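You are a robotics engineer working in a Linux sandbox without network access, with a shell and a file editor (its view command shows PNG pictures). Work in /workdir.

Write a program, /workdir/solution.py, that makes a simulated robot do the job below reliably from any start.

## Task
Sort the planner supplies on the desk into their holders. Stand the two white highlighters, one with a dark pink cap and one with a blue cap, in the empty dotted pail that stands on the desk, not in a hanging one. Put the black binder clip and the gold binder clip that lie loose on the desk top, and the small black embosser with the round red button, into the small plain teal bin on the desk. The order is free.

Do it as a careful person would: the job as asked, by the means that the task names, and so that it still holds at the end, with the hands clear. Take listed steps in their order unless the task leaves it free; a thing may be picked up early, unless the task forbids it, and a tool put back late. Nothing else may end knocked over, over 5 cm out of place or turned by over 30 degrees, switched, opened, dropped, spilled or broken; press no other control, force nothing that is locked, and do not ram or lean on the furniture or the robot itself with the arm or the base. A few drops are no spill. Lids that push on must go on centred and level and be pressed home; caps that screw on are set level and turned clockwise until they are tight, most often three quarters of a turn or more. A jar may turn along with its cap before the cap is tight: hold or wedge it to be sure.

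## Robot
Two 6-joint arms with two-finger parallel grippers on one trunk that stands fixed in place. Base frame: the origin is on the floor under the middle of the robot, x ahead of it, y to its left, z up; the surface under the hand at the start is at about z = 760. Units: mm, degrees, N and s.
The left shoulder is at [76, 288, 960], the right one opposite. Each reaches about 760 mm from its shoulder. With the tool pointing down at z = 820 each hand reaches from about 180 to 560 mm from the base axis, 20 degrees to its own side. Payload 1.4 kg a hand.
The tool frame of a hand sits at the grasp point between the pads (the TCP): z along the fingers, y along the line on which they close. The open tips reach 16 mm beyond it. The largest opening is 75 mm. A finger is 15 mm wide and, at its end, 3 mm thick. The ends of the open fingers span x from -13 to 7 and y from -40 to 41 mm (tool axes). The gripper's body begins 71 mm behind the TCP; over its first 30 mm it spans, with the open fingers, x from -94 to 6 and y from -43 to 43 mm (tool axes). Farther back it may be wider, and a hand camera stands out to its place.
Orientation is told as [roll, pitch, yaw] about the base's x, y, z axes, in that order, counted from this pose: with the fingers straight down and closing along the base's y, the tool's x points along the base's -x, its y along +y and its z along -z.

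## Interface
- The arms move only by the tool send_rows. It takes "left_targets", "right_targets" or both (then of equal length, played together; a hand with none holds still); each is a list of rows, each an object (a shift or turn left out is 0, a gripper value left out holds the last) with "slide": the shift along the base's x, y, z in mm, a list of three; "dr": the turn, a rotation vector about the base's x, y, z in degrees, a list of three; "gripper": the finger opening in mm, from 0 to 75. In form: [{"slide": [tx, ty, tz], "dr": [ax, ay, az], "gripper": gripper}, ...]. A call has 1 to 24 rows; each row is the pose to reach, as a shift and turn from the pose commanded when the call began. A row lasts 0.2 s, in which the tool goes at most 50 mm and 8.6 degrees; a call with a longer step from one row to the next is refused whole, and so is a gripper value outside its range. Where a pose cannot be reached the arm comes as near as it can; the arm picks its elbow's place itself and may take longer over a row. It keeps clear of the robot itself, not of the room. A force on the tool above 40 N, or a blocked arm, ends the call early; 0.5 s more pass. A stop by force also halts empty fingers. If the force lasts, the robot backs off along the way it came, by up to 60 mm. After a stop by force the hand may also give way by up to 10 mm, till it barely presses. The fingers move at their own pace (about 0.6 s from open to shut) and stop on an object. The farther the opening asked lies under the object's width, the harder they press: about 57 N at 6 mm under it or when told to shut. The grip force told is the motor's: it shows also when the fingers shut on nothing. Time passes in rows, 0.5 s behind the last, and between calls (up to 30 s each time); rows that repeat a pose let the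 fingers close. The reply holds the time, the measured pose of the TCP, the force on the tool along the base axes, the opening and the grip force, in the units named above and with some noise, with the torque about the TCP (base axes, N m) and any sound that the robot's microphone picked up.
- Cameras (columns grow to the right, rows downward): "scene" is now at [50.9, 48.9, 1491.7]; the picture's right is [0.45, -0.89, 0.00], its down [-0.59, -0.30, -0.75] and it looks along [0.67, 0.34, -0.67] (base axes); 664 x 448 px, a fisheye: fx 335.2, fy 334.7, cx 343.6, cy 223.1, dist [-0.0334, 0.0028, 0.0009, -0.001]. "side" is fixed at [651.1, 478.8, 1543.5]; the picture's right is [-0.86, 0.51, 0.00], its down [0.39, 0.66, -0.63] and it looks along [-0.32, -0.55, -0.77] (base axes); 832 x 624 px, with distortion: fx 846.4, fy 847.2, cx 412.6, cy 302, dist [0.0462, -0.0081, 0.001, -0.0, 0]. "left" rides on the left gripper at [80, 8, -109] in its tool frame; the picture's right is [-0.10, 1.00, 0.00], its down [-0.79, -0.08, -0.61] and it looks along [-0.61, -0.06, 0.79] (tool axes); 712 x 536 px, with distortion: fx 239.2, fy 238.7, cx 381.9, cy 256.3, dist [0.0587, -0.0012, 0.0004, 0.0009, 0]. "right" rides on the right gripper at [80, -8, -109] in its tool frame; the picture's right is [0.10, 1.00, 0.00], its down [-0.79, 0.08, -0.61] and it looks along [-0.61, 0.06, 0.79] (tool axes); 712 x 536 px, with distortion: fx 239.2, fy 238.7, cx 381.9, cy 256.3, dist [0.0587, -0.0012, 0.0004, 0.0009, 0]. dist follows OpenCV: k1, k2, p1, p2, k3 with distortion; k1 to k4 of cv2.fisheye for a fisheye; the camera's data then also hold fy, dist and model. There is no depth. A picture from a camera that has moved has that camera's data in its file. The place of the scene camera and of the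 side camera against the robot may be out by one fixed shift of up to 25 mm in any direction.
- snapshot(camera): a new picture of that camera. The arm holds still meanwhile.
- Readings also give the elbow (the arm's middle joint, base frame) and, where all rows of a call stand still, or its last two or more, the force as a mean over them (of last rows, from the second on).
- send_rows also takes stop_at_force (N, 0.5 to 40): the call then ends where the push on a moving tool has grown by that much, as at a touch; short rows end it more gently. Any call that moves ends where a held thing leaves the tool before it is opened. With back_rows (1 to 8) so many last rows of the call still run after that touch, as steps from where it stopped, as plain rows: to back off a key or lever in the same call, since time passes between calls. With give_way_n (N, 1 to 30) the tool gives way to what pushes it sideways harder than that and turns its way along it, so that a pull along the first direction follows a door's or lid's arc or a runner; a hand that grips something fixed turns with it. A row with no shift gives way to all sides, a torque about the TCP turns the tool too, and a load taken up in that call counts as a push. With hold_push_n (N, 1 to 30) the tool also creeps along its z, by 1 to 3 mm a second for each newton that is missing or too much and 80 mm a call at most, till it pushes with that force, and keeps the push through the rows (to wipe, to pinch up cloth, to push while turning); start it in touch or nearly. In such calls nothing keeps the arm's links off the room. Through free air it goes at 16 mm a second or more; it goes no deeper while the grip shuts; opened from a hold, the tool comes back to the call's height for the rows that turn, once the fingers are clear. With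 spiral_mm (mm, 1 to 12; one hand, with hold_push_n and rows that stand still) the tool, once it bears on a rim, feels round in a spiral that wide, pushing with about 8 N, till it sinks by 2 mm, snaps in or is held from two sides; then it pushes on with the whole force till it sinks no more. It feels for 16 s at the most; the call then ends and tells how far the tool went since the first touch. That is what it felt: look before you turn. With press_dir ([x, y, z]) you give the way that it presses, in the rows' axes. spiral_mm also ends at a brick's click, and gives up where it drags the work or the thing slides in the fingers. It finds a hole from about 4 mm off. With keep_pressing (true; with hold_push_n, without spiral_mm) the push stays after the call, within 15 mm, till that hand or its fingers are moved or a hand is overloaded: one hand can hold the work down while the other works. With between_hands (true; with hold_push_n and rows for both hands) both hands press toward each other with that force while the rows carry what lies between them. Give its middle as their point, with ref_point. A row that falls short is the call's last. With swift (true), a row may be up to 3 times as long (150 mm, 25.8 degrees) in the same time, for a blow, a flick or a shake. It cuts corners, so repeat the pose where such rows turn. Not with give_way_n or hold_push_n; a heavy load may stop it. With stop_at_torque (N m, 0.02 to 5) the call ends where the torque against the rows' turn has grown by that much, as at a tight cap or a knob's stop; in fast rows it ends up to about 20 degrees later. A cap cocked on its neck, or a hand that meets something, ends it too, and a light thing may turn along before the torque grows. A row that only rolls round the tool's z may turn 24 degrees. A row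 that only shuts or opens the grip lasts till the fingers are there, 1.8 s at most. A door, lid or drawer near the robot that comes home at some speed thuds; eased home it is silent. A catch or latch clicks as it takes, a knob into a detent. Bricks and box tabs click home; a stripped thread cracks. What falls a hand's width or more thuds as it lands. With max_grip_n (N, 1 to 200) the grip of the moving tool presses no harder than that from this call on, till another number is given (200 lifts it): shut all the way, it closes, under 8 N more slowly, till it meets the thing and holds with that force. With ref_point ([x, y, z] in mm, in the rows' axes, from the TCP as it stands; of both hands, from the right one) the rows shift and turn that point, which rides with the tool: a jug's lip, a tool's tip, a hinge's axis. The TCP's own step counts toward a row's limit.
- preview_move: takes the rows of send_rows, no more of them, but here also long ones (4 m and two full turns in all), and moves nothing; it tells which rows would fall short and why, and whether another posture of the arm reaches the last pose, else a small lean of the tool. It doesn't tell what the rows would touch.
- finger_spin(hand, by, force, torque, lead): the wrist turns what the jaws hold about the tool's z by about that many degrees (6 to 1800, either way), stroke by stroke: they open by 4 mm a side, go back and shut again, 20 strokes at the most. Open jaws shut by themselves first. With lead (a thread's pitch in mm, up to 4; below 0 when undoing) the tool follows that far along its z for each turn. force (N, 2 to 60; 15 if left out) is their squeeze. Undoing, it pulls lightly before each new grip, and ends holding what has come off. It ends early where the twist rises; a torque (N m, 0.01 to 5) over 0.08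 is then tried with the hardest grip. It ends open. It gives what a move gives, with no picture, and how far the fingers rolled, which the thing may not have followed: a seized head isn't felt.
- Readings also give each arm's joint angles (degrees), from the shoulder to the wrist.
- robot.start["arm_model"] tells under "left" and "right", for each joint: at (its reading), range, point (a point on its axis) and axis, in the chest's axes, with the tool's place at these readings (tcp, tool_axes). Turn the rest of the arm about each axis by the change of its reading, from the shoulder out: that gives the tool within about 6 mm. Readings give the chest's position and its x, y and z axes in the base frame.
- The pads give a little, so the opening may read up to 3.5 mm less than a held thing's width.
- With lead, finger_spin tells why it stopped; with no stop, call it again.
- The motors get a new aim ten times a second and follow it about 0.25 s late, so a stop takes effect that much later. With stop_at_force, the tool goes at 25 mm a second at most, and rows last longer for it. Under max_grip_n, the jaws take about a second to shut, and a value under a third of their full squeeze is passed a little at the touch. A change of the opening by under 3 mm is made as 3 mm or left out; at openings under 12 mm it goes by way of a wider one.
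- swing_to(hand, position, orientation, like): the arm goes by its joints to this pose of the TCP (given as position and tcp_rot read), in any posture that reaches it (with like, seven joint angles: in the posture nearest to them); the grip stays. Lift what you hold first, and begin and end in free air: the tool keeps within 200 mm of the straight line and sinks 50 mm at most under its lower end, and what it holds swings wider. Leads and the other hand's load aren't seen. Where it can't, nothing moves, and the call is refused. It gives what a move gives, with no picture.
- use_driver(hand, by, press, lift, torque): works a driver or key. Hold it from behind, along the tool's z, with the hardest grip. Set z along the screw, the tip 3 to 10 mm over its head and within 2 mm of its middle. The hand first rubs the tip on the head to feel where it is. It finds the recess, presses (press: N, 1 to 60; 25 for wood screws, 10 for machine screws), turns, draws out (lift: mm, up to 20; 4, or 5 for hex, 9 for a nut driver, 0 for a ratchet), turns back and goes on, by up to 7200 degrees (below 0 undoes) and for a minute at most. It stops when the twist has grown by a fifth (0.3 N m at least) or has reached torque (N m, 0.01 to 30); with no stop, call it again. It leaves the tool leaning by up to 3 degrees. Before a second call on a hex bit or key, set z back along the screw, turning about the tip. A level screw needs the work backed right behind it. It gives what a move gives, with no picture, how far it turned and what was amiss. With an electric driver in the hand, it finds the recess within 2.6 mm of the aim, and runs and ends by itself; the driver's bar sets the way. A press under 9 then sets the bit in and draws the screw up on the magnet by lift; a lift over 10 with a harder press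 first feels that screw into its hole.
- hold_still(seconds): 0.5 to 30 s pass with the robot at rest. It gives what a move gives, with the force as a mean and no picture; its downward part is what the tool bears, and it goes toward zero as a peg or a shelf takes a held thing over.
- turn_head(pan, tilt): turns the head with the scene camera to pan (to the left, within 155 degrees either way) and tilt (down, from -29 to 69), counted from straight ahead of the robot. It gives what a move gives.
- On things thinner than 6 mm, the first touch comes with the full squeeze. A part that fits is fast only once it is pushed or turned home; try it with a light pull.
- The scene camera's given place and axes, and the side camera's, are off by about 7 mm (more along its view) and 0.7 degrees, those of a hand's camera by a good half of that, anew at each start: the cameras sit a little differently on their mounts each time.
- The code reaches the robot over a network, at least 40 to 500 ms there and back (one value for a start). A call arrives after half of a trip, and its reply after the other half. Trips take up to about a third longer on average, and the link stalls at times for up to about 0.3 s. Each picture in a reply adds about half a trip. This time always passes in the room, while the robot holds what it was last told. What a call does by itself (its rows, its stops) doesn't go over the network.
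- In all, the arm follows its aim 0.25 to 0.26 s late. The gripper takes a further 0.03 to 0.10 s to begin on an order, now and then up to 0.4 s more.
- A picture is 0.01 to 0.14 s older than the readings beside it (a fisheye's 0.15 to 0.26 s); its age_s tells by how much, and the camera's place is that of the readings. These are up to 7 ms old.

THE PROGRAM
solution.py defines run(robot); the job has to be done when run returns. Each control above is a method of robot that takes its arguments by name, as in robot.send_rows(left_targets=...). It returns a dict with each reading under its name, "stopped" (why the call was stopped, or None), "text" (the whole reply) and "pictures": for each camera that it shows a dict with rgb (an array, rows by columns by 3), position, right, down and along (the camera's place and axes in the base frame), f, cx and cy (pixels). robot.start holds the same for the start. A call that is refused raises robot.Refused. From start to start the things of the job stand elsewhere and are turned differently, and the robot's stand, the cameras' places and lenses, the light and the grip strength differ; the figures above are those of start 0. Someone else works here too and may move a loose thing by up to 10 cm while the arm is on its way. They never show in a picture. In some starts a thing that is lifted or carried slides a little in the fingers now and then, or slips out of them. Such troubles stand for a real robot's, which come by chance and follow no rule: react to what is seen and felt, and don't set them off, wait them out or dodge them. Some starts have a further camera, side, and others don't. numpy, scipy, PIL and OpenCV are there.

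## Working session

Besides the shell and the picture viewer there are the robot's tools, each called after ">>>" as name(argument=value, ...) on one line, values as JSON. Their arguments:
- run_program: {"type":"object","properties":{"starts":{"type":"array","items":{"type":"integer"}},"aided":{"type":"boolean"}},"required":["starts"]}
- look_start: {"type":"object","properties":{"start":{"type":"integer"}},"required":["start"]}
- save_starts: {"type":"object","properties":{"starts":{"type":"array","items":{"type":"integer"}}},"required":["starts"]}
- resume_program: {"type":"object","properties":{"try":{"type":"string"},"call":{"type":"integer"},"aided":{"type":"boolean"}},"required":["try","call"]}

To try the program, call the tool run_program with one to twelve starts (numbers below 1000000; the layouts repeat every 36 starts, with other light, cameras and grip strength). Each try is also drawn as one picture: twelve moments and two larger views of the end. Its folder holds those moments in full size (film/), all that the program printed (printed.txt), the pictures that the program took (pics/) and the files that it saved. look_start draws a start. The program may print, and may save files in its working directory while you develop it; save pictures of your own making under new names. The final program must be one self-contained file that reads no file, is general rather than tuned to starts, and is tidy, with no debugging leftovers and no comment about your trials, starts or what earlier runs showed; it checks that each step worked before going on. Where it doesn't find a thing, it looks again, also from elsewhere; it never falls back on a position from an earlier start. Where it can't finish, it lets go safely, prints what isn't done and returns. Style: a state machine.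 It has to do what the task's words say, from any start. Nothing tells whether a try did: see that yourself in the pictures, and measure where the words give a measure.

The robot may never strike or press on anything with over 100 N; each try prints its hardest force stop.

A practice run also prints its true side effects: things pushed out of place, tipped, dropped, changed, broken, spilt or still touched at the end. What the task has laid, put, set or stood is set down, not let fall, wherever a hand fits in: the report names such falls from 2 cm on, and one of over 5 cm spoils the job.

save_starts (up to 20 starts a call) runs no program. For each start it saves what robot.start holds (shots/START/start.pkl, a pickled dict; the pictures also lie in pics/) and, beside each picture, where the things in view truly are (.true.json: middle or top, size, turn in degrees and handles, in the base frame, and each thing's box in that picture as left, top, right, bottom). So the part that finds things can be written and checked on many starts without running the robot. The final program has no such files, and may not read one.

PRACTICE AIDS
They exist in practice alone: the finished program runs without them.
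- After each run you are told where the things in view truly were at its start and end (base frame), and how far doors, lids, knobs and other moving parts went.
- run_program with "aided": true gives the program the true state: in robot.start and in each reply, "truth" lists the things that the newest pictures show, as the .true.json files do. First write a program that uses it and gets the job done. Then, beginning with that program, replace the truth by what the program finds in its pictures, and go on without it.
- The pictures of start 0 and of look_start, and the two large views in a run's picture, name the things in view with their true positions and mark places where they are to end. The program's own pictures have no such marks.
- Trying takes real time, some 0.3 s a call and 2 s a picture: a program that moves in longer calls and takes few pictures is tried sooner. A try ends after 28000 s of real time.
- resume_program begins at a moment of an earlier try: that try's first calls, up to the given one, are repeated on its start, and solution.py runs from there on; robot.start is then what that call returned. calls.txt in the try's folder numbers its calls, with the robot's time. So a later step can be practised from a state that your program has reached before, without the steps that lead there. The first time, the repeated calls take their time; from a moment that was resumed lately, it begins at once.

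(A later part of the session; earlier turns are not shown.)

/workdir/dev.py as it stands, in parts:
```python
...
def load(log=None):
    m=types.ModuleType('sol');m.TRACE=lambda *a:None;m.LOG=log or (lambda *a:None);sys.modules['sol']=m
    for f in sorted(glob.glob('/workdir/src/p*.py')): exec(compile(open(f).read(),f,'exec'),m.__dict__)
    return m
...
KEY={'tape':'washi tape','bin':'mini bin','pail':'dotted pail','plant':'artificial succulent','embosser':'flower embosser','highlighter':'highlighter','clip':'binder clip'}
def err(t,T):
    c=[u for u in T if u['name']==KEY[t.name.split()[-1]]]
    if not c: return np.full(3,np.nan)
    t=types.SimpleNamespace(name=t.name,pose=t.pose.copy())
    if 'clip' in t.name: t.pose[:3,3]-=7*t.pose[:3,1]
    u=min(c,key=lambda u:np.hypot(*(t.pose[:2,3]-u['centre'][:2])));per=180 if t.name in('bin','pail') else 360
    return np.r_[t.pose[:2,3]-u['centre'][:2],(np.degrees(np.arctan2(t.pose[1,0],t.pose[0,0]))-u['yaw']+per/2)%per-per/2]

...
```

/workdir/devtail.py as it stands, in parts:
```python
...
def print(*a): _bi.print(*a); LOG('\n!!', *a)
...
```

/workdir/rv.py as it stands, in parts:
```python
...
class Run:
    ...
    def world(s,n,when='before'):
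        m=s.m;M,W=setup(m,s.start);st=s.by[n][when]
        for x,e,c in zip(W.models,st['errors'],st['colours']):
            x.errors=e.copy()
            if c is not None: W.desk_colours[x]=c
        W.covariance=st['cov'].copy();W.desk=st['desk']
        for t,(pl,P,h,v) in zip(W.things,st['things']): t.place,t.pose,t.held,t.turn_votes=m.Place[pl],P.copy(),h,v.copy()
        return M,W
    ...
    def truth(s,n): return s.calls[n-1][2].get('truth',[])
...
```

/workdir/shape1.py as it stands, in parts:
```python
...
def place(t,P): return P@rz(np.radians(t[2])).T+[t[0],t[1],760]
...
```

>>> run_program(starts=[90,91,92,93,94,96,97,98,99,100,101,103], aided=true)

```text
start 90: the program ran to its end; ended at 382 s after 198 calls; force stops 0; side effects: none; picture: runs/012_start90/film.png
truly, at the start (base frame, mm): highlighter middle [529.0, -106.0, 766.0], turned 90.0 degrees; highlighter middle [399.0, -105.0, 766.0], turned -64.0 degrees; flower embosser middle [642.0, 10.0, 770.0], turned 44.0 degrees; mini bin middle [367.0, 189.0, 790.0], turned 10.0 degrees; binder clip middle [542.0, 109.0, 768.0], turned -107.0 degrees; binder clip middle [438.0, 105.0, 768.0], turned 6.0 degrees; dotted pail middle [611.0, -117.0, 845.0], turned 87.0 degrees; washi tape roll middle [500.0, 330.0, 767.0], turned -90.0 degrees; embosser button middle [645.0, 12.0, 801.0], slid to -0.0 (shut 0.0, open 7.0); artificial succulent middle [645.0, 147.0, 827.0], turned -90.0 degrees
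truly, at the end (base frame, mm): highlighter middle [593.0, -141.0, 831.0], turned -113.0 degrees; third dotted pail top [611.0, -117.0, 764.0], turned 87.0 degrees; highlighter middle [587.0, -106.0, 830.0], turned -9.0 degrees; flower embosser middle [381.0, 188.0, 774.0], turned 103.0 degrees; mini bin middle [364.0, 190.0, 790.0], turned 11.0 degrees; binder clip middle [339.0, 201.0, 772.0], turned -160.0 degrees; binder clip middle [342.0, 169.0, 772.0], turned 9.0 degrees; paint brush middle [435.0, 610.0, 764.0], turned -87.0 degrees; foil press power button middle [522.0, -677.0, 818.0], slid to -0.0 (shut 0.0, open 2.0)
truly, parts that move: embosser button slides from 0 (shut) to 7 (open) mm: -0 at the start, -0 to 0.6 on the way, -0 at the end; foil press power button slides from 0 (shut) to 2 (open) mm: -0 at the start, -0 to -0 on the way, -0 at the end; foil press reverse button slides from 0 (shut) to 2 (open) mm: -0 at the start, -0 to -0 on the way, -0 at the end; foil press heat dial turns from 0 (shut) to 100 (open) degrees: 0 at the start, 0 to 0 on the way, 0 at the end; second striped planner cover turns from 0 (shut) to 175 (open) degrees: 0 at the start, 0 to 0 on the way, 0 at the end; hutch drawer slides from 0 (shut) to 164 (open) mm: 0 at the start, 0 to 0 on the way, 0 at the end; leather album cover turns from 0 (shut) to 175 (open) degrees: 0 at the start, 0 to 0 on the way, 0 at the end
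lift: stopped in row 7 (left hand): the held thing left the tool; the commanded pose is now the measured one
recover: the embosser has slipped out of the fingers
Done: the gold clip is in the bin.
Done: the black clip is in the bin.
Done: the embosser is in the bin.
Done: the blue highlighter is in the pail.
Done: the pink highlighter is in the pail.
real 581 cpu 41 calls 198 pics 63

start 91: the program ran to its end; ended at 363 s after 200 calls; force stops 0; side effects: none; picture: runs/012_start91/film.png
truly, at the start (base frame, mm): highlighter middle [431.0, -74.0, 766.0], turned 84.0 degrees; highlighter middle [330.0, -169.0, 766.0], turned -71.0 degrees; flower embosser middle [616.0, 62.0, 770.0], turned 13.0 degrees; mini bin middle [340.0, 220.0, 790.0], turned -73.0 degrees; binder clip middle [536.0, 64.0, 768.0], turned 29.0 degrees; binder clip middle [400.0, 102.0, 768.0], turned -66.0 degrees; dotted pail middle [532.0, -48.0, 845.0], turned -64.0 degrees; washi tape roll middle [450.0, 330.0, 767.0], turned -90.0 degrees; artificial succulent middle [595.0, 147.0, 827.0], turned -90.0 degrees; embosser button middle [620.0, 62.0, 801.0], slid to -0.0 (shut 0.0, open 7.0); memo pad middle [710.0, 145.0, 1014.0], turned -88.0 degrees; note block middle [702.0, 62.0, 949.0], turned -90.0 degrees; note holder middle [701.0, 62.0, 944.0], turned -90.0 degrees; highlighter middle [735.0, -141.0, 941.0], turned 0.0 degrees; page flag box middle [725.0, -65.0, 1102.0], turned -95.0 degrees; felt pen middle [489.0, -494.0, 821.0], turned -93.0 degrees
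truly, at the end (base frame, mm): highlighter middle [528.0, -63.0, 830.0], turned -159.0 degrees; highlighter middle [513.0, -63.0, 829.0], turned 59.0 degrees; flower embosser middle [332.0, 232.0, 784.0], turned 101.0 degrees; mini bin middle [337.0, 224.0, 790.0], turned -72.0 degrees; binder clip middle [364.0, 207.0, 772.0], turned -161.0 degrees; binder clip middle [330.0, 197.0, 772.0], turned -56.0 degrees; paint brush middle [385.0, 610.0, 764.0], turned -87.0 degrees; foil press power button middle [472.0, -677.0, 818.0], slid to -0.0 (shut 0.0, open 2.0); foil press reverse button middle [472.0, -727.0, 818.0], slid to -0.0 (shut 0.0, open 2.0); felt pen middle [489.0, -494.0, 821.0], turned -93.0 degrees
truly, parts that move: embosser button slides from 0 (shut) to 7 (open) mm: -0 at the start, -0 to -0 on the way, -0 at the end; foil press power button slides from 0 (shut) to 2 (open) mm: -0 at the start, -0 to -0 on the way, -0 at the end; foil press reverse button slides from 0 (shut) to 2 (open) mm: -0 at the start, -0 to -0 on the way, -0 at the end; foil press heat dial turns from 0 (shut) to 100 (open) degrees: 0 at the start, 0 to 0 on the way, 0 at the end; second striped planner cover turns from 0 (shut) to 175 (open) degrees: 0 at the start, 0 to 0 on the way, 0 at the end; first striped planner cover turns from 0 (shut) to 175 (open) degrees: 0 at the start, 0 to 0 on the way, 0 at the end; hutch drawer slides from 0 (shut) to 164 (open) mm: 0 at the start, 0 to 0 on the way, 0 at the end
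Done: the gold clip is in the bin.
Done: the black clip is in the bin.
Done: the embosser is in the bin.
Done: the blue highlighter is in the pail.
Done: the pink highlighter is in the pail.
real 591 cpu 57 calls 200 pics 68

start 92: the program ran to its end; ended at 371 s after 197 calls; force stops 0; side effects: none; picture: runs/012_start92/film.png
truly, at the start (base frame, mm): highlighter middle [530.0, -197.0, 766.0], turned -26.0 degrees; third dotted pail top [541.0, -63.0, 764.0], turned 2.0 degrees; highlighter middle [301.0, -76.0, 766.0], turned 95.0 degrees; flower embosser middle [623.0, 26.0, 770.0], turned -90.0 degrees; mini bin middle [356.0, 146.0, 790.0], turned -128.0 degrees; binder clip middle [386.0, -2.0, 768.0], turned -129.0 degrees; binder clip middle [453.0, 66.0, 768.0], turned 152.0 degrees; felt pen middle [489.0, -544.0, 821.0], turned -93.0 degrees; washi tape roll middle [450.0, 280.0, 767.0], turned -90.0 degrees; foil press middle [518.0, -549.0, 792.0], turned -90.0 degrees; artificial succulent middle [595.0, 97.0, 827.0], turned -90.0 degrees; dotted pail middle [541.0, -63.0, 845.0], turned 2.0 degrees; foil press power button middle [472.0, -727.0, 818.0], slid to -0.0 (shut 0.0, open 2.0); embosser button middle [623.0, 23.0, 801.0], slid to -0.0 (shut 0.0, open 7.0); memo pad middle [710.0, 95.0, 1014.0], turned -88.0 degrees; chipboard divider middle [515.0, 396.0, 761.0], turned -92.0 degrees
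truly, at the end (base frame, mm): highlighter middle [520.0, -67.0, 829.0], turned -136.0 degrees; third dotted pail top [515.0, -90.0, 764.0], turned 4.0 degrees; highlighter middle [523.0, -103.0, 825.0], turned 92.0 degrees; flower embosser middle [344.0, 139.0, 774.0], turned -46.0 degrees; mini bin middle [353.0, 149.0, 790.0], turned -127.0 degrees; binder clip middle [356.0, 180.0, 772.0], turned -126.0 degrees; binder clip middle [382.0, 157.0, 772.0], turned -127.0 degrees; paint brush middle [385.0, 560.0, 764.0], turned -87.0 degrees; foil press power button middle [472.0, -727.0, 818.0], slid to -0.0 (shut 0.0, open 2.0); felt pen middle [489.0, -544.0, 821.0], turned -93.0 degrees; foil press reverse button middle [472.0, -777.0, 818.0], slid to -0.0 (shut 0.0, open 2.0); rubber stamp middle [440.0, 760.0, 792.0], turned -90.0 degrees
truly, parts that move: foil press power button slides from 0 (shut) to 2 (open) mm: -0 at the start, -0 to -0 on the way, -0 at the end; embosser button slides from 0 (shut) to 7 (open) mm: -0 at the start, -0 to -0 on the way, -0 at the end; foil press reverse button slides from 0 (shut) to 2 (open) mm: -0 at the start, -0 to -0 on the way, -0 at the end; foil press heat dial turns from 0 (shut) to 100 (open) degrees: 0 at the start, 0 to 0 on the way, 0 at the end; hutch drawer slides from 0 (shut) to 164 (open) mm: 0 at the start, 0 to 0 on the way, 0 at the end
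Done: the gold clip is in the bin.
Done: the black clip is in the bin.
Done: the embosser is in the bin.
Done: the blue highlighter is in the pail.
Done: the pink highlighter is in the pail.
real 610 cpu 63 calls 197 pics 63

start 93: the program ran to its end; ended at 419 s after 194 calls; force stops 0; side effects: none; picture: runs/012_start93/film.png
truly, at the start (base frame, mm): highlighter middle [443.0, 16.0, 766.0], turned 87.0 degrees; highlighter middle [392.0, -129.0, 766.0], turned 51.0 degrees; flower embosser middle [664.0, 99.0, 770.0], turned 105.0 degrees; mini bin middle [497.0, 222.0, 790.0], turned 59.0 degrees; binder clip middle [387.0, 19.0, 768.0], turned -61.0 degrees; binder clip middle [519.0, 94.0, 768.0], turned 134.0 degrees; dotted pail middle [533.0, -4.0, 845.0], turned 98.0 degrees; washi tape roll middle [500.0, 380.0, 767.0], turned -90.0 degrees; artificial succulent middle [645.0, 197.0, 827.0], turned -90.0 degrees; embosser button middle [663.0, 102.0, 801.0], slid to -0.0 (shut 0.0, open 7.0)
truly, at the end (base frame, mm): highlighter middle [516.0, -25.0, 830.0], turned 57.0 degrees; third dotted pail top [533.0, -4.0, 764.0], turned 98.0 degrees; highlighter middle [565.0, -14.0, 832.0], turned -174.0 degrees; flower embosser middle [504.0, 224.0, 783.0], turned 49.0 degrees; mini bin middle [495.0, 218.0, 790.0], turned 58.0 degrees; binder clip middle [493.0, 187.0, 772.0], turned 58.0 degrees; binder clip middle [465.0, 207.0, 772.0], turned 148.0 degrees; paint brush middle [435.0, 660.0, 764.0], turned -87.0 degrees; foil press power button middle [522.0, -627.0, 818.0], slid to -0.0 (shut 0.0, open 2.0); foil press reverse button middle [522.0, -677.0, 818.0], slid to -0.0 (shut 0.0, open 2.0)
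truly, parts that move: embosser button slides from 0 (shut) to 7 (open) mm: -0 at the start, -0 to 0.8 on the way, -0 at the end; foil press power button slides from 0 (shut) to 2 (open) mm: -0 at the start, -0 to -0 on the way, -0 at the end; foil press reverse button slides from 0 (shut) to 2 (open) mm: -0 at the start, -0 to -0 on the way, -0 at the end; foil press heat dial turns from 0 (shut) to 100 (open) degrees: 0 at the start, 0 to 0 on the way, 0 at the end; coral planner cover turns from 0 (shut) to 175 (open) degrees: 0 at the start, 0 to 0 on the way, 0 at the end; hutch drawer slides from 0 (shut) to 164 (open) mm: 0 at the start, 0 to 0 on the way, 0 at the end; first striped planner cover turns from 0 (shut) to 175 (open) degrees: 0 at the start, 0 to 0 on the way, 0 at the end
grip: the fingers missed the embosser
Done: the gold clip is in the bin.
Done: the black clip is in the bin.
Done: the embosser is in the bin.
Done: the blue highlighter is in the pail.
Done: the pink highlighter is in the pail.
real 604 cpu 43 calls 194 pics 63

start 94: the program ran to its end; ended at 333 s after 176 calls; force stops 0; side effects: none; picture: runs/012_start94/film.png
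truly, at the start (base frame, mm): highlighter middle [531.0, -85.0, 766.0], turned 89.0 degrees; highlighter middle [487.0, -119.0, 766.0], turned -87.0 degrees; flower embosser middle [710.0, 52.0, 770.0], turned 49.0 degrees; mini bin middle [474.0, 231.0, 790.0], turned 176.0 degrees; binder clip middle [396.0, 61.0, 768.0], turned -68.0 degrees; binder clip middle [458.0, 31.0, 768.0], turned 23.0 degrees; felt pen middle [589.0, -494.0, 821.0], turned -93.0 degrees; washi tape roll middle [550.0, 330.0, 767.0], turned -90.0 degrees; foil press middle [618.0, -499.0, 792.0], turned -90.0 degrees; artificial succulent middle [695.0, 147.0, 827.0], turned -90.0 degrees
truly, at the end (base frame, mm): highlighter middle [698.0, -27.0, 831.0], turned -126.0 degrees; third dotted pail top [684.0, -55.0, 764.0], turned 180.0 degrees; highlighter middle [682.0, -74.0, 827.0], turned 49.0 degrees; flower embosser middle [491.0, 233.0, 774.0], turned 87.0 degrees; mini bin middle [473.0, 231.0, 790.0], turned 177.0 degrees; binder clip middle [450.0, 246.0, 780.0], turned -161.0 degrees; binder clip middle [453.0, 216.0, 772.0], turned -178.0 degrees; paint brush middle [485.0, 610.0, 764.0], turned -87.0 degrees
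truly, parts that move: embosser button slides from 0 (shut) to 7 (open) mm: -0 at the start, -0 to -0 on the way, -0 at the end; hutch drawer slides from 0 (shut) to 164 (open) mm: 0 at the start, 0 to 0 on the way, 0 at the end; stapler arm turns from 0 (shut) to 9 (open) degrees: -0 at the start, -0 to -0 on the way, -0 at the end; foil press heat dial turns from 0 (shut) to 100 (open) degrees: 0 at the start, 0 to 0 on the way, 0 at the end; second striped planner cover turns from 0 (shut) to 175 (open) degrees: 0 at the start, 0 to 0 on the way, 0 at the end
Done: the gold clip is in the bin.
Done: the black clip is in the bin.
Done: the embosser is in the bin.
Done: the blue highlighter is in the pail.
Done: the pink highlighter is in the pail.
real 528 cpu 38 calls 176 pics 59

start 96: the program ran to its end; ended at 373 s after 174 calls; force stops 0; side effects: none; picture: runs/012_start96/film.png
truly, at the start (base frame, mm): highlighter middle [463.0, 27.0, 766.0], turned -7.0 degrees; third dotted pail top [562.0, -81.0, 764.0], turned -140.0 degrees; highlighter middle [377.0, -54.0, 766.0], turned -147.0 degrees; flower embosser middle [574.0, 82.0, 770.0], turned -109.0 degrees; mini bin middle [452.0, 263.0, 790.0], turned 86.0 degrees; binder clip middle [443.0, 83.0, 768.0], turned -40.0 degrees; binder clip middle [348.0, 177.0, 768.0], turned 84.0 degrees; embosser button middle [573.0, 79.0, 801.0], slid to -0.0 (shut 0.0, open 7.0); dotted pail middle [562.0, -81.0, 845.0], turned -140.0 degrees; washi tape roll middle [500.0, 380.0, 767.0], turned -90.0 degrees; artificial succulent middle [645.0, 197.0, 827.0], turned -90.0 degrees
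truly, at the end (base frame, mm): highlighter middle [551.0, -86.0, 824.0], turned -7.0 degrees; third dotted pail top [562.0, -81.0, 764.0], turned -140.0 degrees; highlighter middle [539.0, -67.0, 830.0], turned 146.0 degrees; flower embosser middle [453.0, 274.0, 784.0], turned -89.0 degrees; mini bin middle [452.0, 263.0, 790.0], turned 86.0 degrees; binder clip middle [468.0, 244.0, 772.0], turned 87.0 degrees; binder clip middle [433.0, 242.0, 772.0], turned 86.0 degrees; paint brush middle [435.0, 660.0, 764.0], turned -87.0 degrees
truly, parts that move: embosser button slides from 0 (shut) to 7 (open) mm: -0 at the start, -0 to -0 on the way, -0 at the end; hutch drawer slides from 0 (shut) to 164 (open) mm: 0 at the start, 0 to 0 on the way, 0 at the end
Done: the gold clip is in the bin.
Done: the black clip is in the bin.
Done: the embosser is in the bin.
Done: the blue highlighter is in the pail.
Done: the pink highlighter is in the pail.
real 533 cpu 37 calls 174 pics 60

start 97: the program ran to its end; ended at 317 s after 179 calls; force stops 0; side effects: none; picture: runs/012_start97/film.png
truly, at the start (base frame, mm): highlighter middle [506.0, -84.0, 766.0], turned -88.0 degrees; third dotted pail top [615.0, -96.0, 764.0], turned 28.0 degrees; highlighter middle [409.0, -48.0, 766.0], turned -103.0 degrees; flower embosser middle [618.0, 19.0, 770.0], turned -8.0 degrees; mini bin middle [430.0, 275.0, 790.0], turned 18.0 degrees; binder clip middle [460.0, 81.0, 768.0], turned -127.0 degrees; binder clip middle [468.0, 165.0, 768.0], turned 19.0 degrees; felt pen middle [539.0, -444.0, 821.0], turned -93.0 degrees; foil press power button middle [522.0, -627.0, 818.0], slid to -0.0 (shut 0.0, open 2.0); foil press middle [568.0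, -449.0, 792.0], turned -90.0 degrees; foil press reverse button middle [522.0, -677.0, 818.0], slid to -0.0 (shut 0.0, open 2.0); washi tape roll middle [500.0, 380.0, 767.0], turned -90.0 degrees; embosser button middle [621.0, 18.0, 801.0], slid to -0.0 (shut 0.0, open 7.0); artificial succulent middle [645.0, 197.0, 827.0], turned -90.0 degrees; dotted pail middle [615.0, -96.0, 845.0], turned 28.0 degrees; foil press heat dial middle [614.0, -654.0, 821.0], turned to 0.0 degrees (shut 0.0, open 100.0)
truly, at the end (base frame, mm): highlighter middle [611.0, -70.0, 829.0], turned -40.0 degrees; third dotted pail top [615.0, -96.0, 764.0], turned 28.0 degrees; highlighter middle [598.0, -85.0, 828.0], turned -57.0 degrees; flower embosser middle [421.0, 281.0, 790.0], turned 29.0 degrees; mini bin middle [428.0, 279.0, 790.0], turned 14.0 degrees; binder clip middle [447.0, 302.0, 778.0], turned -82.0 degrees; binder clip middle [450.0, 269.0, 772.0], turned 174.0 degrees; paint brush middle [435.0, 660.0, 764.0], turned -87.0 degrees; foil press power button middle [522.0, -627.0, 818.0], slid to -0.0 (shut 0.0, open 2.0)
truly, parts that move: foil press power button slides from 0 (shut) to 2 (open) mm: -0 at the start, -0 to -0 on the way, -0 at the end; foil press reverse button slides from 0 (shut) to 2 (open) mm: -0 at the start, -0 to -0 on the way, -0 at the end; embosser button slides from 0 (shut) to 7 (open) mm: -0 at the start, -0 to -0 on the way, -0 at the end; foil press heat dial turns from 0 (shut) to 100 (open) degrees: 0 at the start, 0 to 0 on the way, 0 at the end; hutch drawer slides from 0 (shut) to 164 (open) mm: 0 at the start, 0 to 0 on the way, 0 at the end
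Done: the gold clip is in the bin.
Done: the black clip is in the bin.
Done: the embosser is in the bin.
Done: the blue highlighter is in the pail.
Done: the pink highlighter is in the pail.
real 473 cpu 36 calls 179 pics 60

start 98: the program ran to its end; ended at 304 s after 175 calls; force stops 0; side effects: none; picture: runs/012_start98/film.png
truly, at the start (base frame, mm): highlighter middle [491.0, -23.0, 766.0], turned 93.0 degrees; highlighter middle [417.0, -111.0, 766.0], turned 105.0 degrees; flower embosser middle [541.0, 137.0, 770.0], turned -36.0 degrees; mini bin middle [415.0, 203.0, 790.0], turned -50.0 degrees; binder clip middle [543.0, 5.0, 768.0], turned -97.0 degrees; binder clip middle [423.0, 33.0, 768.0], turned -106.0 degrees; embosser button middle [543.0, 135.0, 801.0], slid to -0.0 (shut 0.0, open 7.0); dotted pail middle [610.0, -139.0, 845.0], turned 31.0 degrees; washi tape roll middle [500.0, 330.0, 767.0], turned -90.0 degrees; artificial succulent middle [645.0, 147.0, 827.0], turned -90.0 degrees
truly, at the end (base frame, mm): highlighter middle [601.0, -142.0, 824.0], turned 21.0 degrees; third dotted pail top [610.0, -139.0, 764.0], turned 31.0 degrees; highlighter middle [593.0, -119.0, 829.0], turned 162.0 degrees; flower embosser middle [414.0, 198.0, 791.0], turned -120.0 degrees; mini bin middle [404.0, 204.0, 790.0], turned -50.0 degrees; binder clip middle [377.0, 211.0, 790.0], turned -98.0 degrees; binder clip middle [381.0, 215.0, 772.0], turned -78.0 degrees; paint brush middle [435.0, 610.0, 764.0], turned -87.0 degrees; foil press power button middle [522.0, -677.0, 818.0], slid to -0.0 (shut 0.0, open 2.0)
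truly, parts that move: embosser button slides from 0 (shut) to 7 (open) mm: -0 at the start, -0 to 1.2 on the way, -0 at the end; foil press power button slides from 0 (shut) to 2 (open) mm: -0 at the start, -0 to -0 on the way, -0 at the end; foil press heat dial turns from 0 (shut) to 100 (open) degrees: 0 at the start, 0 to 0 on the way, 0 at the end; second striped planner cover turns from 0 (shut) to 175 (open) degrees: 0 at the start, 0 to 0 on the way, 0 at the end; hutch drawer slides from 0 (shut) to 164 (open) mm: 0 at the start, 0 to 0 on the way, 0 at the end
Done: the gold clip is in the bin.
Done: the black clip is in the bin.
Done: the embosser is in the bin.
Done: the blue highlighter is in the pail.
Done: the pink highlighter is in the pail.
real 534 cpu 39 calls 175 pics 59

start 99: the program ran to its end; ended at 315 s after 183 calls; force stops 0; side effects: none; picture: runs/012_start99/film.png
truly, at the start (base frame, mm): highlighter middle [360.0, -123.0, 766.0], turned 90.0 degrees; third dotted pail top [549.0, -198.0, 764.0], turned 27.0 degrees; highlighter middle [416.0, -85.0, 766.0], turned -83.0 degrees; flower embosser middle [623.0, -27.0, 770.0], turned 46.0 degrees; mini bin middle [519.0, 59.0, 790.0], turned 101.0 degrees; binder clip middle [415.0, 133.0, 768.0], turned -115.0 degrees; binder clip middle [347.0, 166.0, 768.0], turned 59.0 degrees; washi tape roll middle [500.0, 280.0, 767.0], turned -90.0 degrees; dotted pail middle [549.0, -198.0, 845.0], turned 27.0 degrees; artificial succulent middle [645.0, 97.0, 827.0], turned -90.0 degrees; embosser button middle [626.0, -25.0, 801.0], slid to -0.0 (shut 0.0, open 7.0); chipboard divider middle [565.0, 396.0, 761.0], turned -92.0 degrees
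truly, at the end (base frame, mm): highlighter middle [535.0, -177.0, 830.0], turned -57.0 degrees; third dotted pail top [549.0, -198.0, 764.0], turned 27.0 degrees; highlighter middle [558.0, -170.0, 831.0], turned 69.0 degrees; flower embosser middle [509.0, 65.0, 789.0], turned 86.0 degrees; mini bin middle [517.0, 61.0, 790.0], turned 99.0 degrees; binder clip middle [501.0, 33.0, 777.0], turned 171.0 degrees; binder clip middle [535.0, 44.0, 772.0], turned 87.0 degrees; paint brush middle [435.0, 560.0, 764.0], turned -87.0 degrees
truly, parts that move: embosser button slides from 0 (shut) to 7 (open) mm: -0 at the start, -0 to 0.3 on the way, -0 at the end; foil press heat dial turns from 0 (shut) to 100 (open) degrees: 0 at the start, 0 to 0 on the way, 0 at the end; first striped planner cover turns from 0 (shut) to 175 (open) degrees: 0 at the start, 0 to 0 on the way, 0 at the end
Done: the gold clip is in the bin.
Done: the black clip is in the bin.
Done: the embosser is in the bin.
Done: the blue highlighter is in the pail.
Done: the pink highlighter is in the pail.
real 499 cpu 42 calls 183 pics 61

start 100: the program ran to its end; ended at 323 s after 175 calls; force stops 0; side effects: none; picture: runs/012_start100/film.png
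truly, at the start (base frame, mm): highlighter middle [494.0, -55.0, 766.0], turned -95.0 degrees; third dotted pail top [584.0, -59.0, 764.0], turned -105.0 degrees; highlighter middle [362.0, -27.0, 766.0], turned -44.0 degrees; flower embosser middle [606.0, 61.0, 770.0], turned -48.0 degrees; mini bin middle [529.0, 197.0, 790.0], turned -168.0 degrees; binder clip middle [422.0, 95.0, 768.0], turned 128.0 degrees; binder clip middle [398.0, 193.0, 768.0], turned 23.0 degrees; felt pen middle [539.0, -444.0, 821.0], turned -93.0 degrees; foil press middle [568.0, -449.0, 792.0], turned -90.0 degrees; embosser button middle [608.0, 58.0, 801.0], slid to -0.0 (shut 0.0, open 7.0); foil press reverse button middle [522.0, -677.0, 818.0], slid to -0.0 (shut 0.0, open 2.0); washi tape roll middle [500.0, 380.0, 767.0], turned -90.0 degrees; artificial succulent middle [645.0, 197.0, 827.0], turned -90.0 degrees; dotted pail middle [584.0, -59.0, 845.0], turned -105.0 degrees; foil press heat dial middle [614.0, -654.0, 821.0], turned to 0.0 degrees (shut 0.0, open 100.0)
truly, at the end (base frame, mm): highlighter middle [563.0, -65.0, 828.0], turned -19.0 degrees; third dotted pail top [584.0, -59.0, 764.0], turned -105.0 degrees; highlighter middle [560.0, -51.0, 830.0], turned 153.0 degrees; flower embosser middle [519.0, 189.0, 782.0], turned -71.0 degrees; mini bin middle [531.0, 196.0, 790.0], turned -169.0 degrees; binder clip middle [554.0, 217.0, 772.0], turned -165.0 degrees; binder clip middle [561.0, 185.0, 772.0], turned -171.0 degrees; paint brush middle [435.0, 660.0, 764.0], turned -87.0 degrees
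truly, parts that move: embosser button slides from 0 (shut) to 7 (open) mm: -0 at the start, -0 to 0.3 on the way, -0 at the end; foil press reverse button slides from 0 (shut) to 2 (open) mm: -0 at the start, -0 to -0 on the way, -0 at the end; foil press heat dial turns from 0 (shut) to 100 (open) degrees: 0 at the start, 0 to 0 on the way, 0 at the end; foil press power button slides from 0 (shut) to 2 (open) mm: -0 at the start, -0 to -0 on the way, -0 at the end; second striped planner cover turns from 0 (shut) to 175 (open) degrees: 0 at the start, 0 to 0 on the way, 0 at the end; hutch drawer slides from 0 (shut) to 164 (open) mm: 0 at the start, 0 to 0 on the way, 0 at the end
Done: the gold clip is in the bin.
Done: the black clip is in the bin.
Done: the embosser is in the bin.
Done: the blue highlighter is in the pail.
Done: the pink highlighter is in the pail.
real 465 cpu 37 calls 175 pics 60

start 101: the program ran to its end; ended at 338 s after 175 calls; force stops 0; side effects: none; picture: runs/012_start101/film.png
truly, at the start (base frame, mm): highlighter middle [436.0, -69.0, 766.0], turned 158.0 degrees; third dotted pail top [496.0, -194.0, 764.0], turned 16.0 degrees; highlighter middle [334.0, -194.0, 766.0], turned -32.0 degrees; flower embosser middle [605.0, -24.0, 770.0], turned 125.0 degrees; mini bin middle [485.0, 137.0, 790.0], turned 84.0 degrees; binder clip middle [316.0, 87.0, 768.0], turned -128.0 degrees; binder clip middle [456.0, 26.0, 768.0], turned -150.0 degrees; dotted pail middle [496.0, -194.0, 845.0], turned 16.0 degrees; washi tape roll middle [450.0, 280.0, 767.0], turned -90.0 degrees; artificial succulent middle [595.0, 97.0, 827.0], turned -90.0 degrees; embosser button middle [603.0, -21.0, 801.0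], slid to -0.0 (shut 0.0, open 7.0); memo pad middle [710.0, 95.0, 1014.0], turned -88.0 degrees; chipboard divider middle [515.0, 396.0, 761.0], turned -92.0 degrees; note block middle [702.0, 12.0, 949.0], turned -90.0 degrees; note holder middle [701.0, 12.0, 944.0], turned -90.0 degrees
truly, at the end (base frame, mm): highlighter middle [471.0, -180.0, 831.0], turned 123.0 degrees; third dotted pail top [496.0, -194.0, 764.0], turned 16.0 degrees; highlighter middle [509.0, -177.0, 828.0], turned -123.0 degrees; flower embosser middle [478.0, 119.0, 774.0], turned 175.0 degrees; mini bin middle [484.0, 136.0, 790.0], turned 84.0 degrees; binder clip middle [499.0, 158.0, 780.0], turned -112.0 degrees; binder clip middle [470.0, 158.0, 772.0], turned -105.0 degrees; paint brush middle [385.0, 560.0, 764.0], turned -87.0 degrees; rubber stamp middle [440.0, 760.0, 792.0], turned -90.0 degrees; foil press power button middle [472.0, -727.0, 818.0], slid to -0.0 (shut 0.0, open 2.0); felt pen middle [489.0, -544.0, 821.0], turned -93.0 degrees
truly, parts that move: embosser button slides from 0 (shut) to 7 (open) mm: -0 at the start, -0 to -0 on the way, -0 at the end; foil press power button slides from 0 (shut) to 2 (open) mm: -0 at the start, -0 to -0 on the way, -0 at the end; foil press reverse button slides from 0 (shut) to 2 (open) mm: -0 at the start, -0 to -0 on the way, -0 at the end; foil press heat dial turns from 0 (shut) to 100 (open) degrees: 0 at the start, 0 to 0 on the way, 0 at the end; hutch drawer slides from 0 (shut) to 164 (open) mm: 0 at the start, 0 to 0 on the way, 0 at the end; stapler arm turns from 0 (shut) to 9 (open) degrees: -0 at the start, -0 to -0 on the way, -0 at the end
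Done: the gold clip is in the bin.
Done: the black clip is in the bin.
Done: the embosser is in the bin.
Done: the blue highlighter is in the pail.
Done: the pink highlighter is in the pail.
real 512 cpu 39 calls 175 pics 59

start 103: the program ran to its end; ended at 379 s after 182 calls; force stops 0; side effects: none; picture: runs/012_start103/film.png
truly, at the start (base frame, mm): highlighter middle [345.0, -362.0, 766.0], turned 55.0 degrees; highlighter middle [261.0, -323.0, 766.0], turned 39.0 degrees; flower embosser middle [482.0, -298.0, 770.0], turned -99.0 degrees; mini bin middle [465.0, -74.0, 790.0], turned 63.0 degrees; binder clip middle [398.0, -281.0, 768.0], turned 54.0 degrees; binder clip middle [275.0, -244.0, 768.0], turned 112.0 degrees; dotted pail middle [419.0, -448.0, 845.0], turned -89.0 degrees; highlighter middle [491.0, -619.0, 941.0], turned -45.0 degrees; journal card box lid middle [419.0, -687.0, 972.0], turned -134.0 degrees; page flag box middle [537.0, -559.0, 1102.0], turned -140.0 degrees; journal card box middle [419.0, -687.0, 963.0], turned -134.0 degrees; embosser button middle [481.0, -301.0, 801.0], slid to -0.0 (shut 0.0, open 7.0); page flag box lid middle [537.0, -559.0, 1109.0], turned -140.0 degrees; clear stamp box lid middle [421.0, -692.0, 948.0], turned -135.0 degrees; clip tray middle [565.0, -532.0, 951.0], turned -135.0 degrees; clear stamp box middle [421.0, -692.0, 942.0], turned -135.0 degrees
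truly, at the end (base frame, mm): highlighter middle [405.0, -457.0, 830.0], turned 156.0 degrees; third dotted pail top [419.0, -448.0, 764.0], turned -89.0 degrees; highlighter middle [398.0, -446.0, 828.0], turned -177.0 degrees; flower embosser middle [455.0, -86.0, 783.0], turned 64.0 degrees; mini bin middle [463.0, -75.0, 790.0], turned 62.0 degrees; binder clip middle [485.0, -59.0, 772.0], turned -32.0 degrees; binder clip middle [456.0, -50.0, 772.0], turned 63.0 degrees; foil press middle [84.0, -719.0, 792.0], turned -135.0 degrees; leather album cover middle [344.0, -784.0, 905.0], turned to 0.0 degrees (shut 0.0, open 175.0); leather album middle [352.0, -772.0, 905.0], turned -135.0 degrees; journal card box lid middle [419.0, -687.0, 972.0], turned -134.0 degrees; striped planner middle [279.0, -850.0, 873.0], turned -135.0 degrees; journal card box middle [419.0, -687.0, 963.0], turned -134.0 degrees; striped planner middle [324.0, -811.0, 874.0], turned -135.0 degrees; first striped planner cover middle [307.0, -831.0, 874.0], turned to 0.0 degrees (shut 0.0, open 175.0); gold planner middle [224.0, -882.0, 881.0], turned -135.0 degrees
truly, parts that move: embosser button slides from 0 (shut) to 7 (open) mm: -0 at the start, -0 to -0 on the way, -0 at the end; first striped planner cover turns from 0 (shut) to 175 (open) degrees: 0 at the start, 0 to 0 on the way, 0 at the end; leather album cover turns from 0 (shut) to 175 (open) degrees: 0 at the start, 0 to 0 on the way, 0 at the end; second striped planner cover turns from 0 (shut) to 175 (open) degrees: 0 at the start, 0 to 0 on the way, 0 at the end
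Done: the gold clip is in the bin.
Done: the black clip is in the bin.
Done: the embosser is in the bin.
Done: the blue highlighter is in the pail.
Done: the pink highlighter is in the pail.
real 567 cpu 44 calls 182 pics 60
```

```bash
cd /workdir && cp -r src src_v3; f(){ sed -E 's/ (pail|blue|pink|plant|tape|bin) [-0-9.\/()]+//g' | cut -c1-150; }; awk '/== APPROACH embosser/,/== CALIBRATE/' runs/012_start90/dev.txt | f | head -22;  awk '/== APPROACH embosser/,/== CALIBRATE/' runs/012_start93/dev.txt | f | head -18; cat > tt.py <<'E'
"""tt.py RUN name: true track of a thing and the estimate's error"""
from rv import *
m=load();R=Run(sys.argv[1],m);last=None
for n in sorted(R.by):
    M,W=R.world(n,'after');t=[t for t in W.things if t.name.startswith(sys.argv[2])][0]
    if len(sys.argv)>3 and not int(sys.argv[3])<=n<=int(sys.argv[4]): continue
    c=[(u['centre'],u['yaw']) for u in R.truth(n) if u['name']==KEY[t.name.split()[-1]] and u['centre'][2]<930]
    if c and (c!=last or len(sys.argv)>3): print(n,R.calls[n-1][1]['camera'][0],t.place.name,str(c).replace('.0',''),err(t,R.truth(n)));last=c
E
python3 tt.py 012_start90 emb; python3 tt.py 012_start93 emb;  python3 tt.py 011_start43 emb
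```

```text
== APPROACH embosser left
    84 l t174 n14 at[ 541.7  444.4 1023.3] lag[-2.   0.9  0.6] F[-3 -1  0] g69.0
    85 l t177 n14 at[629.   13.4 886.2] lag[-1.1  2.5  4.4] F[-5  3  1] g69.0
  pic 86 left: tips 0.40 embos 1.04(13) cost 0.85 0.78 [-1.2   0.92  0.08  0.    7.13  0.22 26.18]
    87 l t180 n4 at[626.7  12.8 882.5] lag[1. 2. 6.] F[-5  3  0] g69.0 err[ 1.8 -0.4  1.5]
    88 l t181 n4 at[627.2  12.9 866.6] lag[-0.   1.7  6.4] F[-4  3  1] g69.0 err[-1.2 -0.2  0.2]
    89 l t183 n5 at[632.1  11.9 838.5] lag[-1.8  0.6  4.2] F[-5  3  0] g69.0 err[-2.2 -0.9 -2.3]
  pic 90 left: tips 0.21 embos 1.09(15) cost 0.78 0.78 [-1.2   0.92  0.08  0.    7.13  0.22 26.18]
    91 l t185 n5 at[640.1  10.7 818.2] lag[-1.4 -1.7  5.7] F[-3  1  0] g69.0 err[ 0.2 -2.1  1.4]
    92 l t187 n4 at[641.3  12.6 807.4] lag[-1.9 -2.   5.3] F[-9  4  2] g69.0 err[-0.7 -0.1 -0.6]
  pic 93 left: tips 0.30 embos 0.93(15) cost 0.78 0.77 [-1.2   0.92  0.08  0.    7.13  0.22 26.18]
== GRIP embosser left
    94 l t189 n2 at[645.6  10.5 810.9] lag[ 1.5 -2.4  7.7] F[-8  4  4] g40.2
== LIFT embosser left
    95 l t192 n7 at[626.1  17.6 860. ] lag[  2.1   2.4 -13.6] F[-5  3 -1] g0.0 ## stopped: stopped in row 7 (left hand): the held thing left the tool;
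!! lift: stopped in row 7 (left hand): the held thing left the tool; the commanded pose is now the measured one
== RECOVER embosser left
    96 l t193 n2 at[626.4  18.1 860.1] lag[0.3 0.5 0.1] F[-1  0  0] g0.0
!! recover: the embosser has slipped out of the fingers
== RECOVER embosser left
    97 l t194 n2 at[626.4  18.1 860.1] lag[0.3 0.5 0.1] F[-2  2  0] g69.3
    98 l t196 n4 at[625.2  16.5 869.4] lag[  0.6   3.7 -11.5] F[ 3 -1 -1] g69.3 err[  0.3   3.3 -11.6]
== APPROACH embosser right
    86 r t195 n17 at[ 565.8 -371.8 1078.6] lag[-1.2 -0.7  3.1] F[ 3 -1  2] g56.0
    87 r t200 n17 at[622.9  88.2 882.2] lag[-2.7  1.7  4.7] F[-7 -5  0] g56.0
  pic 88 right: tips 0.73 embos 1.05 cost 2.31 2.21 [ 1.36  1.04  0.16  0.    8.14  0.38 13.41]
    89 r t202 n4 at[623.5  88.  875.7] lag[-0.4  3.4  4.7] F[1 2 0] g56.0 err[ 2.3  1.7 -0.1]
    90 r t204 n4 at[625.7  85.9 863.6] lag[-1.2  0.5  6.3] F[-6 -5  0] g56.0 err[-0.9 -2.9  1.5]
    91 r t206 n5 at[636.6  94.9 839.3] lag[-0.6  2.4  8.1] F[-8 -7  1] g56.0 err[0.4 1.7 1.3]
  pic 92 right: tips 0.55 embos 0.93 cost 2.21 2.25 [ 1.36  1.04  0.16  0.    8.14  0.38 13.41]
    93 r t209 n5 at[644.2  97.9 813.9] lag[-0.9  3.1  6.9] F[-8 -7  1] g56.0 err[-0.7  0.3 -1.3]
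    94 r t211 n4 at[648.9  99.6 808.4] lag[-0.   3.7  8.5] F[ 4  4 -1] g56.0 err[0.7 0.4 1.4]
    95 r t212 n4 at[648.1  97.3 797.2] lag[ 0.1  2.  -1.4] F[ 6  6 -3] g56.0 err[-0.1 -1.8 -9.8]
    96 r t214 n4 at[646.1  96.6 799.6] lag[-1.6 -0.2 -9.1] F[ 2  1 -1] g56.0 err[-2.1 -2.5 -7.3]
  pic 97 right: tips 0.14 embos 0.59(43) cost 2.25 5.99 [ 1.36  1.04  0.16  0.    8.14  0.38 13.41]
    98 r t216 n4 at[646.9 107.9 825.2] lag[ 3.3 -0.6  9.6] F[-11 -10   1] g56.0 err[ 5.4  0.  18. ]
    99 r t218 n4 at[640.6 107.8 802.5] lag[ 2.7 -0.4  4.7] F[3 2 1] g56.0 err[-0.9 -0.1 -4.8]
    100 r t220 n4 at[641.6 108.2 806.6] lag[2.8 0.  4. ] F[ 7  7 -1] g56.0 err[ 0.   0.3 -0.7]
== GRIP embosser right
    101 r t223 n2 at[639.9 107.4 804.6] lag[ 1.2 -0.7  1.8] F[-5 -6  1] g0.0
4 s DESK [([642, 10, 770], 44)] [ 7.8 -6.7  0.1]
101 s DESK [([628, -3, 770], 43)] [ 3.2 -2.  -1.7]
117 r HAND [([609, -5, 821], 43)] [ 1.5 -0.9  2.8]
119 r HAND [([345, 187, 861], 98)] [ 3.3 -1.7  2.2]
123 r HAND [([363, 192, 833], 98)] [ 5.8 -3.7  2.7]
126 r HAND [([380, 189, 792], 98)] [ 5.  -1.5  2.4]
130 r HOLDER [([381, 188, 774], 103)] [-0.6 -6.7 -1.6]
4 s DESK [([664, 99, 770], 105)] [ 3.5 -7.6  1.5]
97 r DESK [([664, 98, 770], 105)] [-14.7   6.4  -2.3]
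106 s DESK [([676, 90, 770], 90)] [-8.5 -2.9 -0.9]
118 l HAND [([640, 73, 813], 98)] [-9.8  2.7 -7.9]
120 l HAND [([486, 215, 874], 74)] [ -7.8   5.5 -10.9]
124 l HAND [([494, 212, 838], 73)] [ -6.3   8.6 -10.5]
127 l HAND [([504, 212, 802], 73)] [ -6.3   8.6 -10.4]
131 l HOLDER [([504, 224, 783], 49)] [-20.3  11.3 -18.6]
4 s DESK [([579, 61, 770], 93)] [-0.6 -4.7 -1.3]
84 l DESK [([542, 13, 770], 93)] [29.9 47.9  1. ]
85 s DESK [([531, -1, 770], 92)] [40.8 61.9  2. ]
106 r HAND [([530, -20, 770], 84)] [-110.9   98.1   50.6]
134 r HAND [([516, -34, 828], 84)] [-5.3  1.  -0.7]
136 r HAND [([460, 111, 883], 97)] [-7.3  7.9 -0.9]
140 r HAND [([461, 119, 846], 98)] [-7.6  5.8 -0.9]
144 r HAND [([461, 119, 804], 98)] [-8.7  5.1 -0.7]
148 r HOLDER [([460, 119, 796], 96)] [   0.7   -4.  -172.7]
```

```bash
cd /workdir && S=1.5 C="(230,100,530,400)" python3 rv.py 012_start90 90 93 && cp v/a.png v/c.png && S=1.5 C="(230,100,530,400)" python3 rv.py 012_start93 92 97 && python3 -c "
import cv2,numpy as np
cv2.imwrite('v/a.png',np.hstack([cv2.imread('v/c.png'),cv2.imread('v/a.png')]))"
```

```text
(no output)
```

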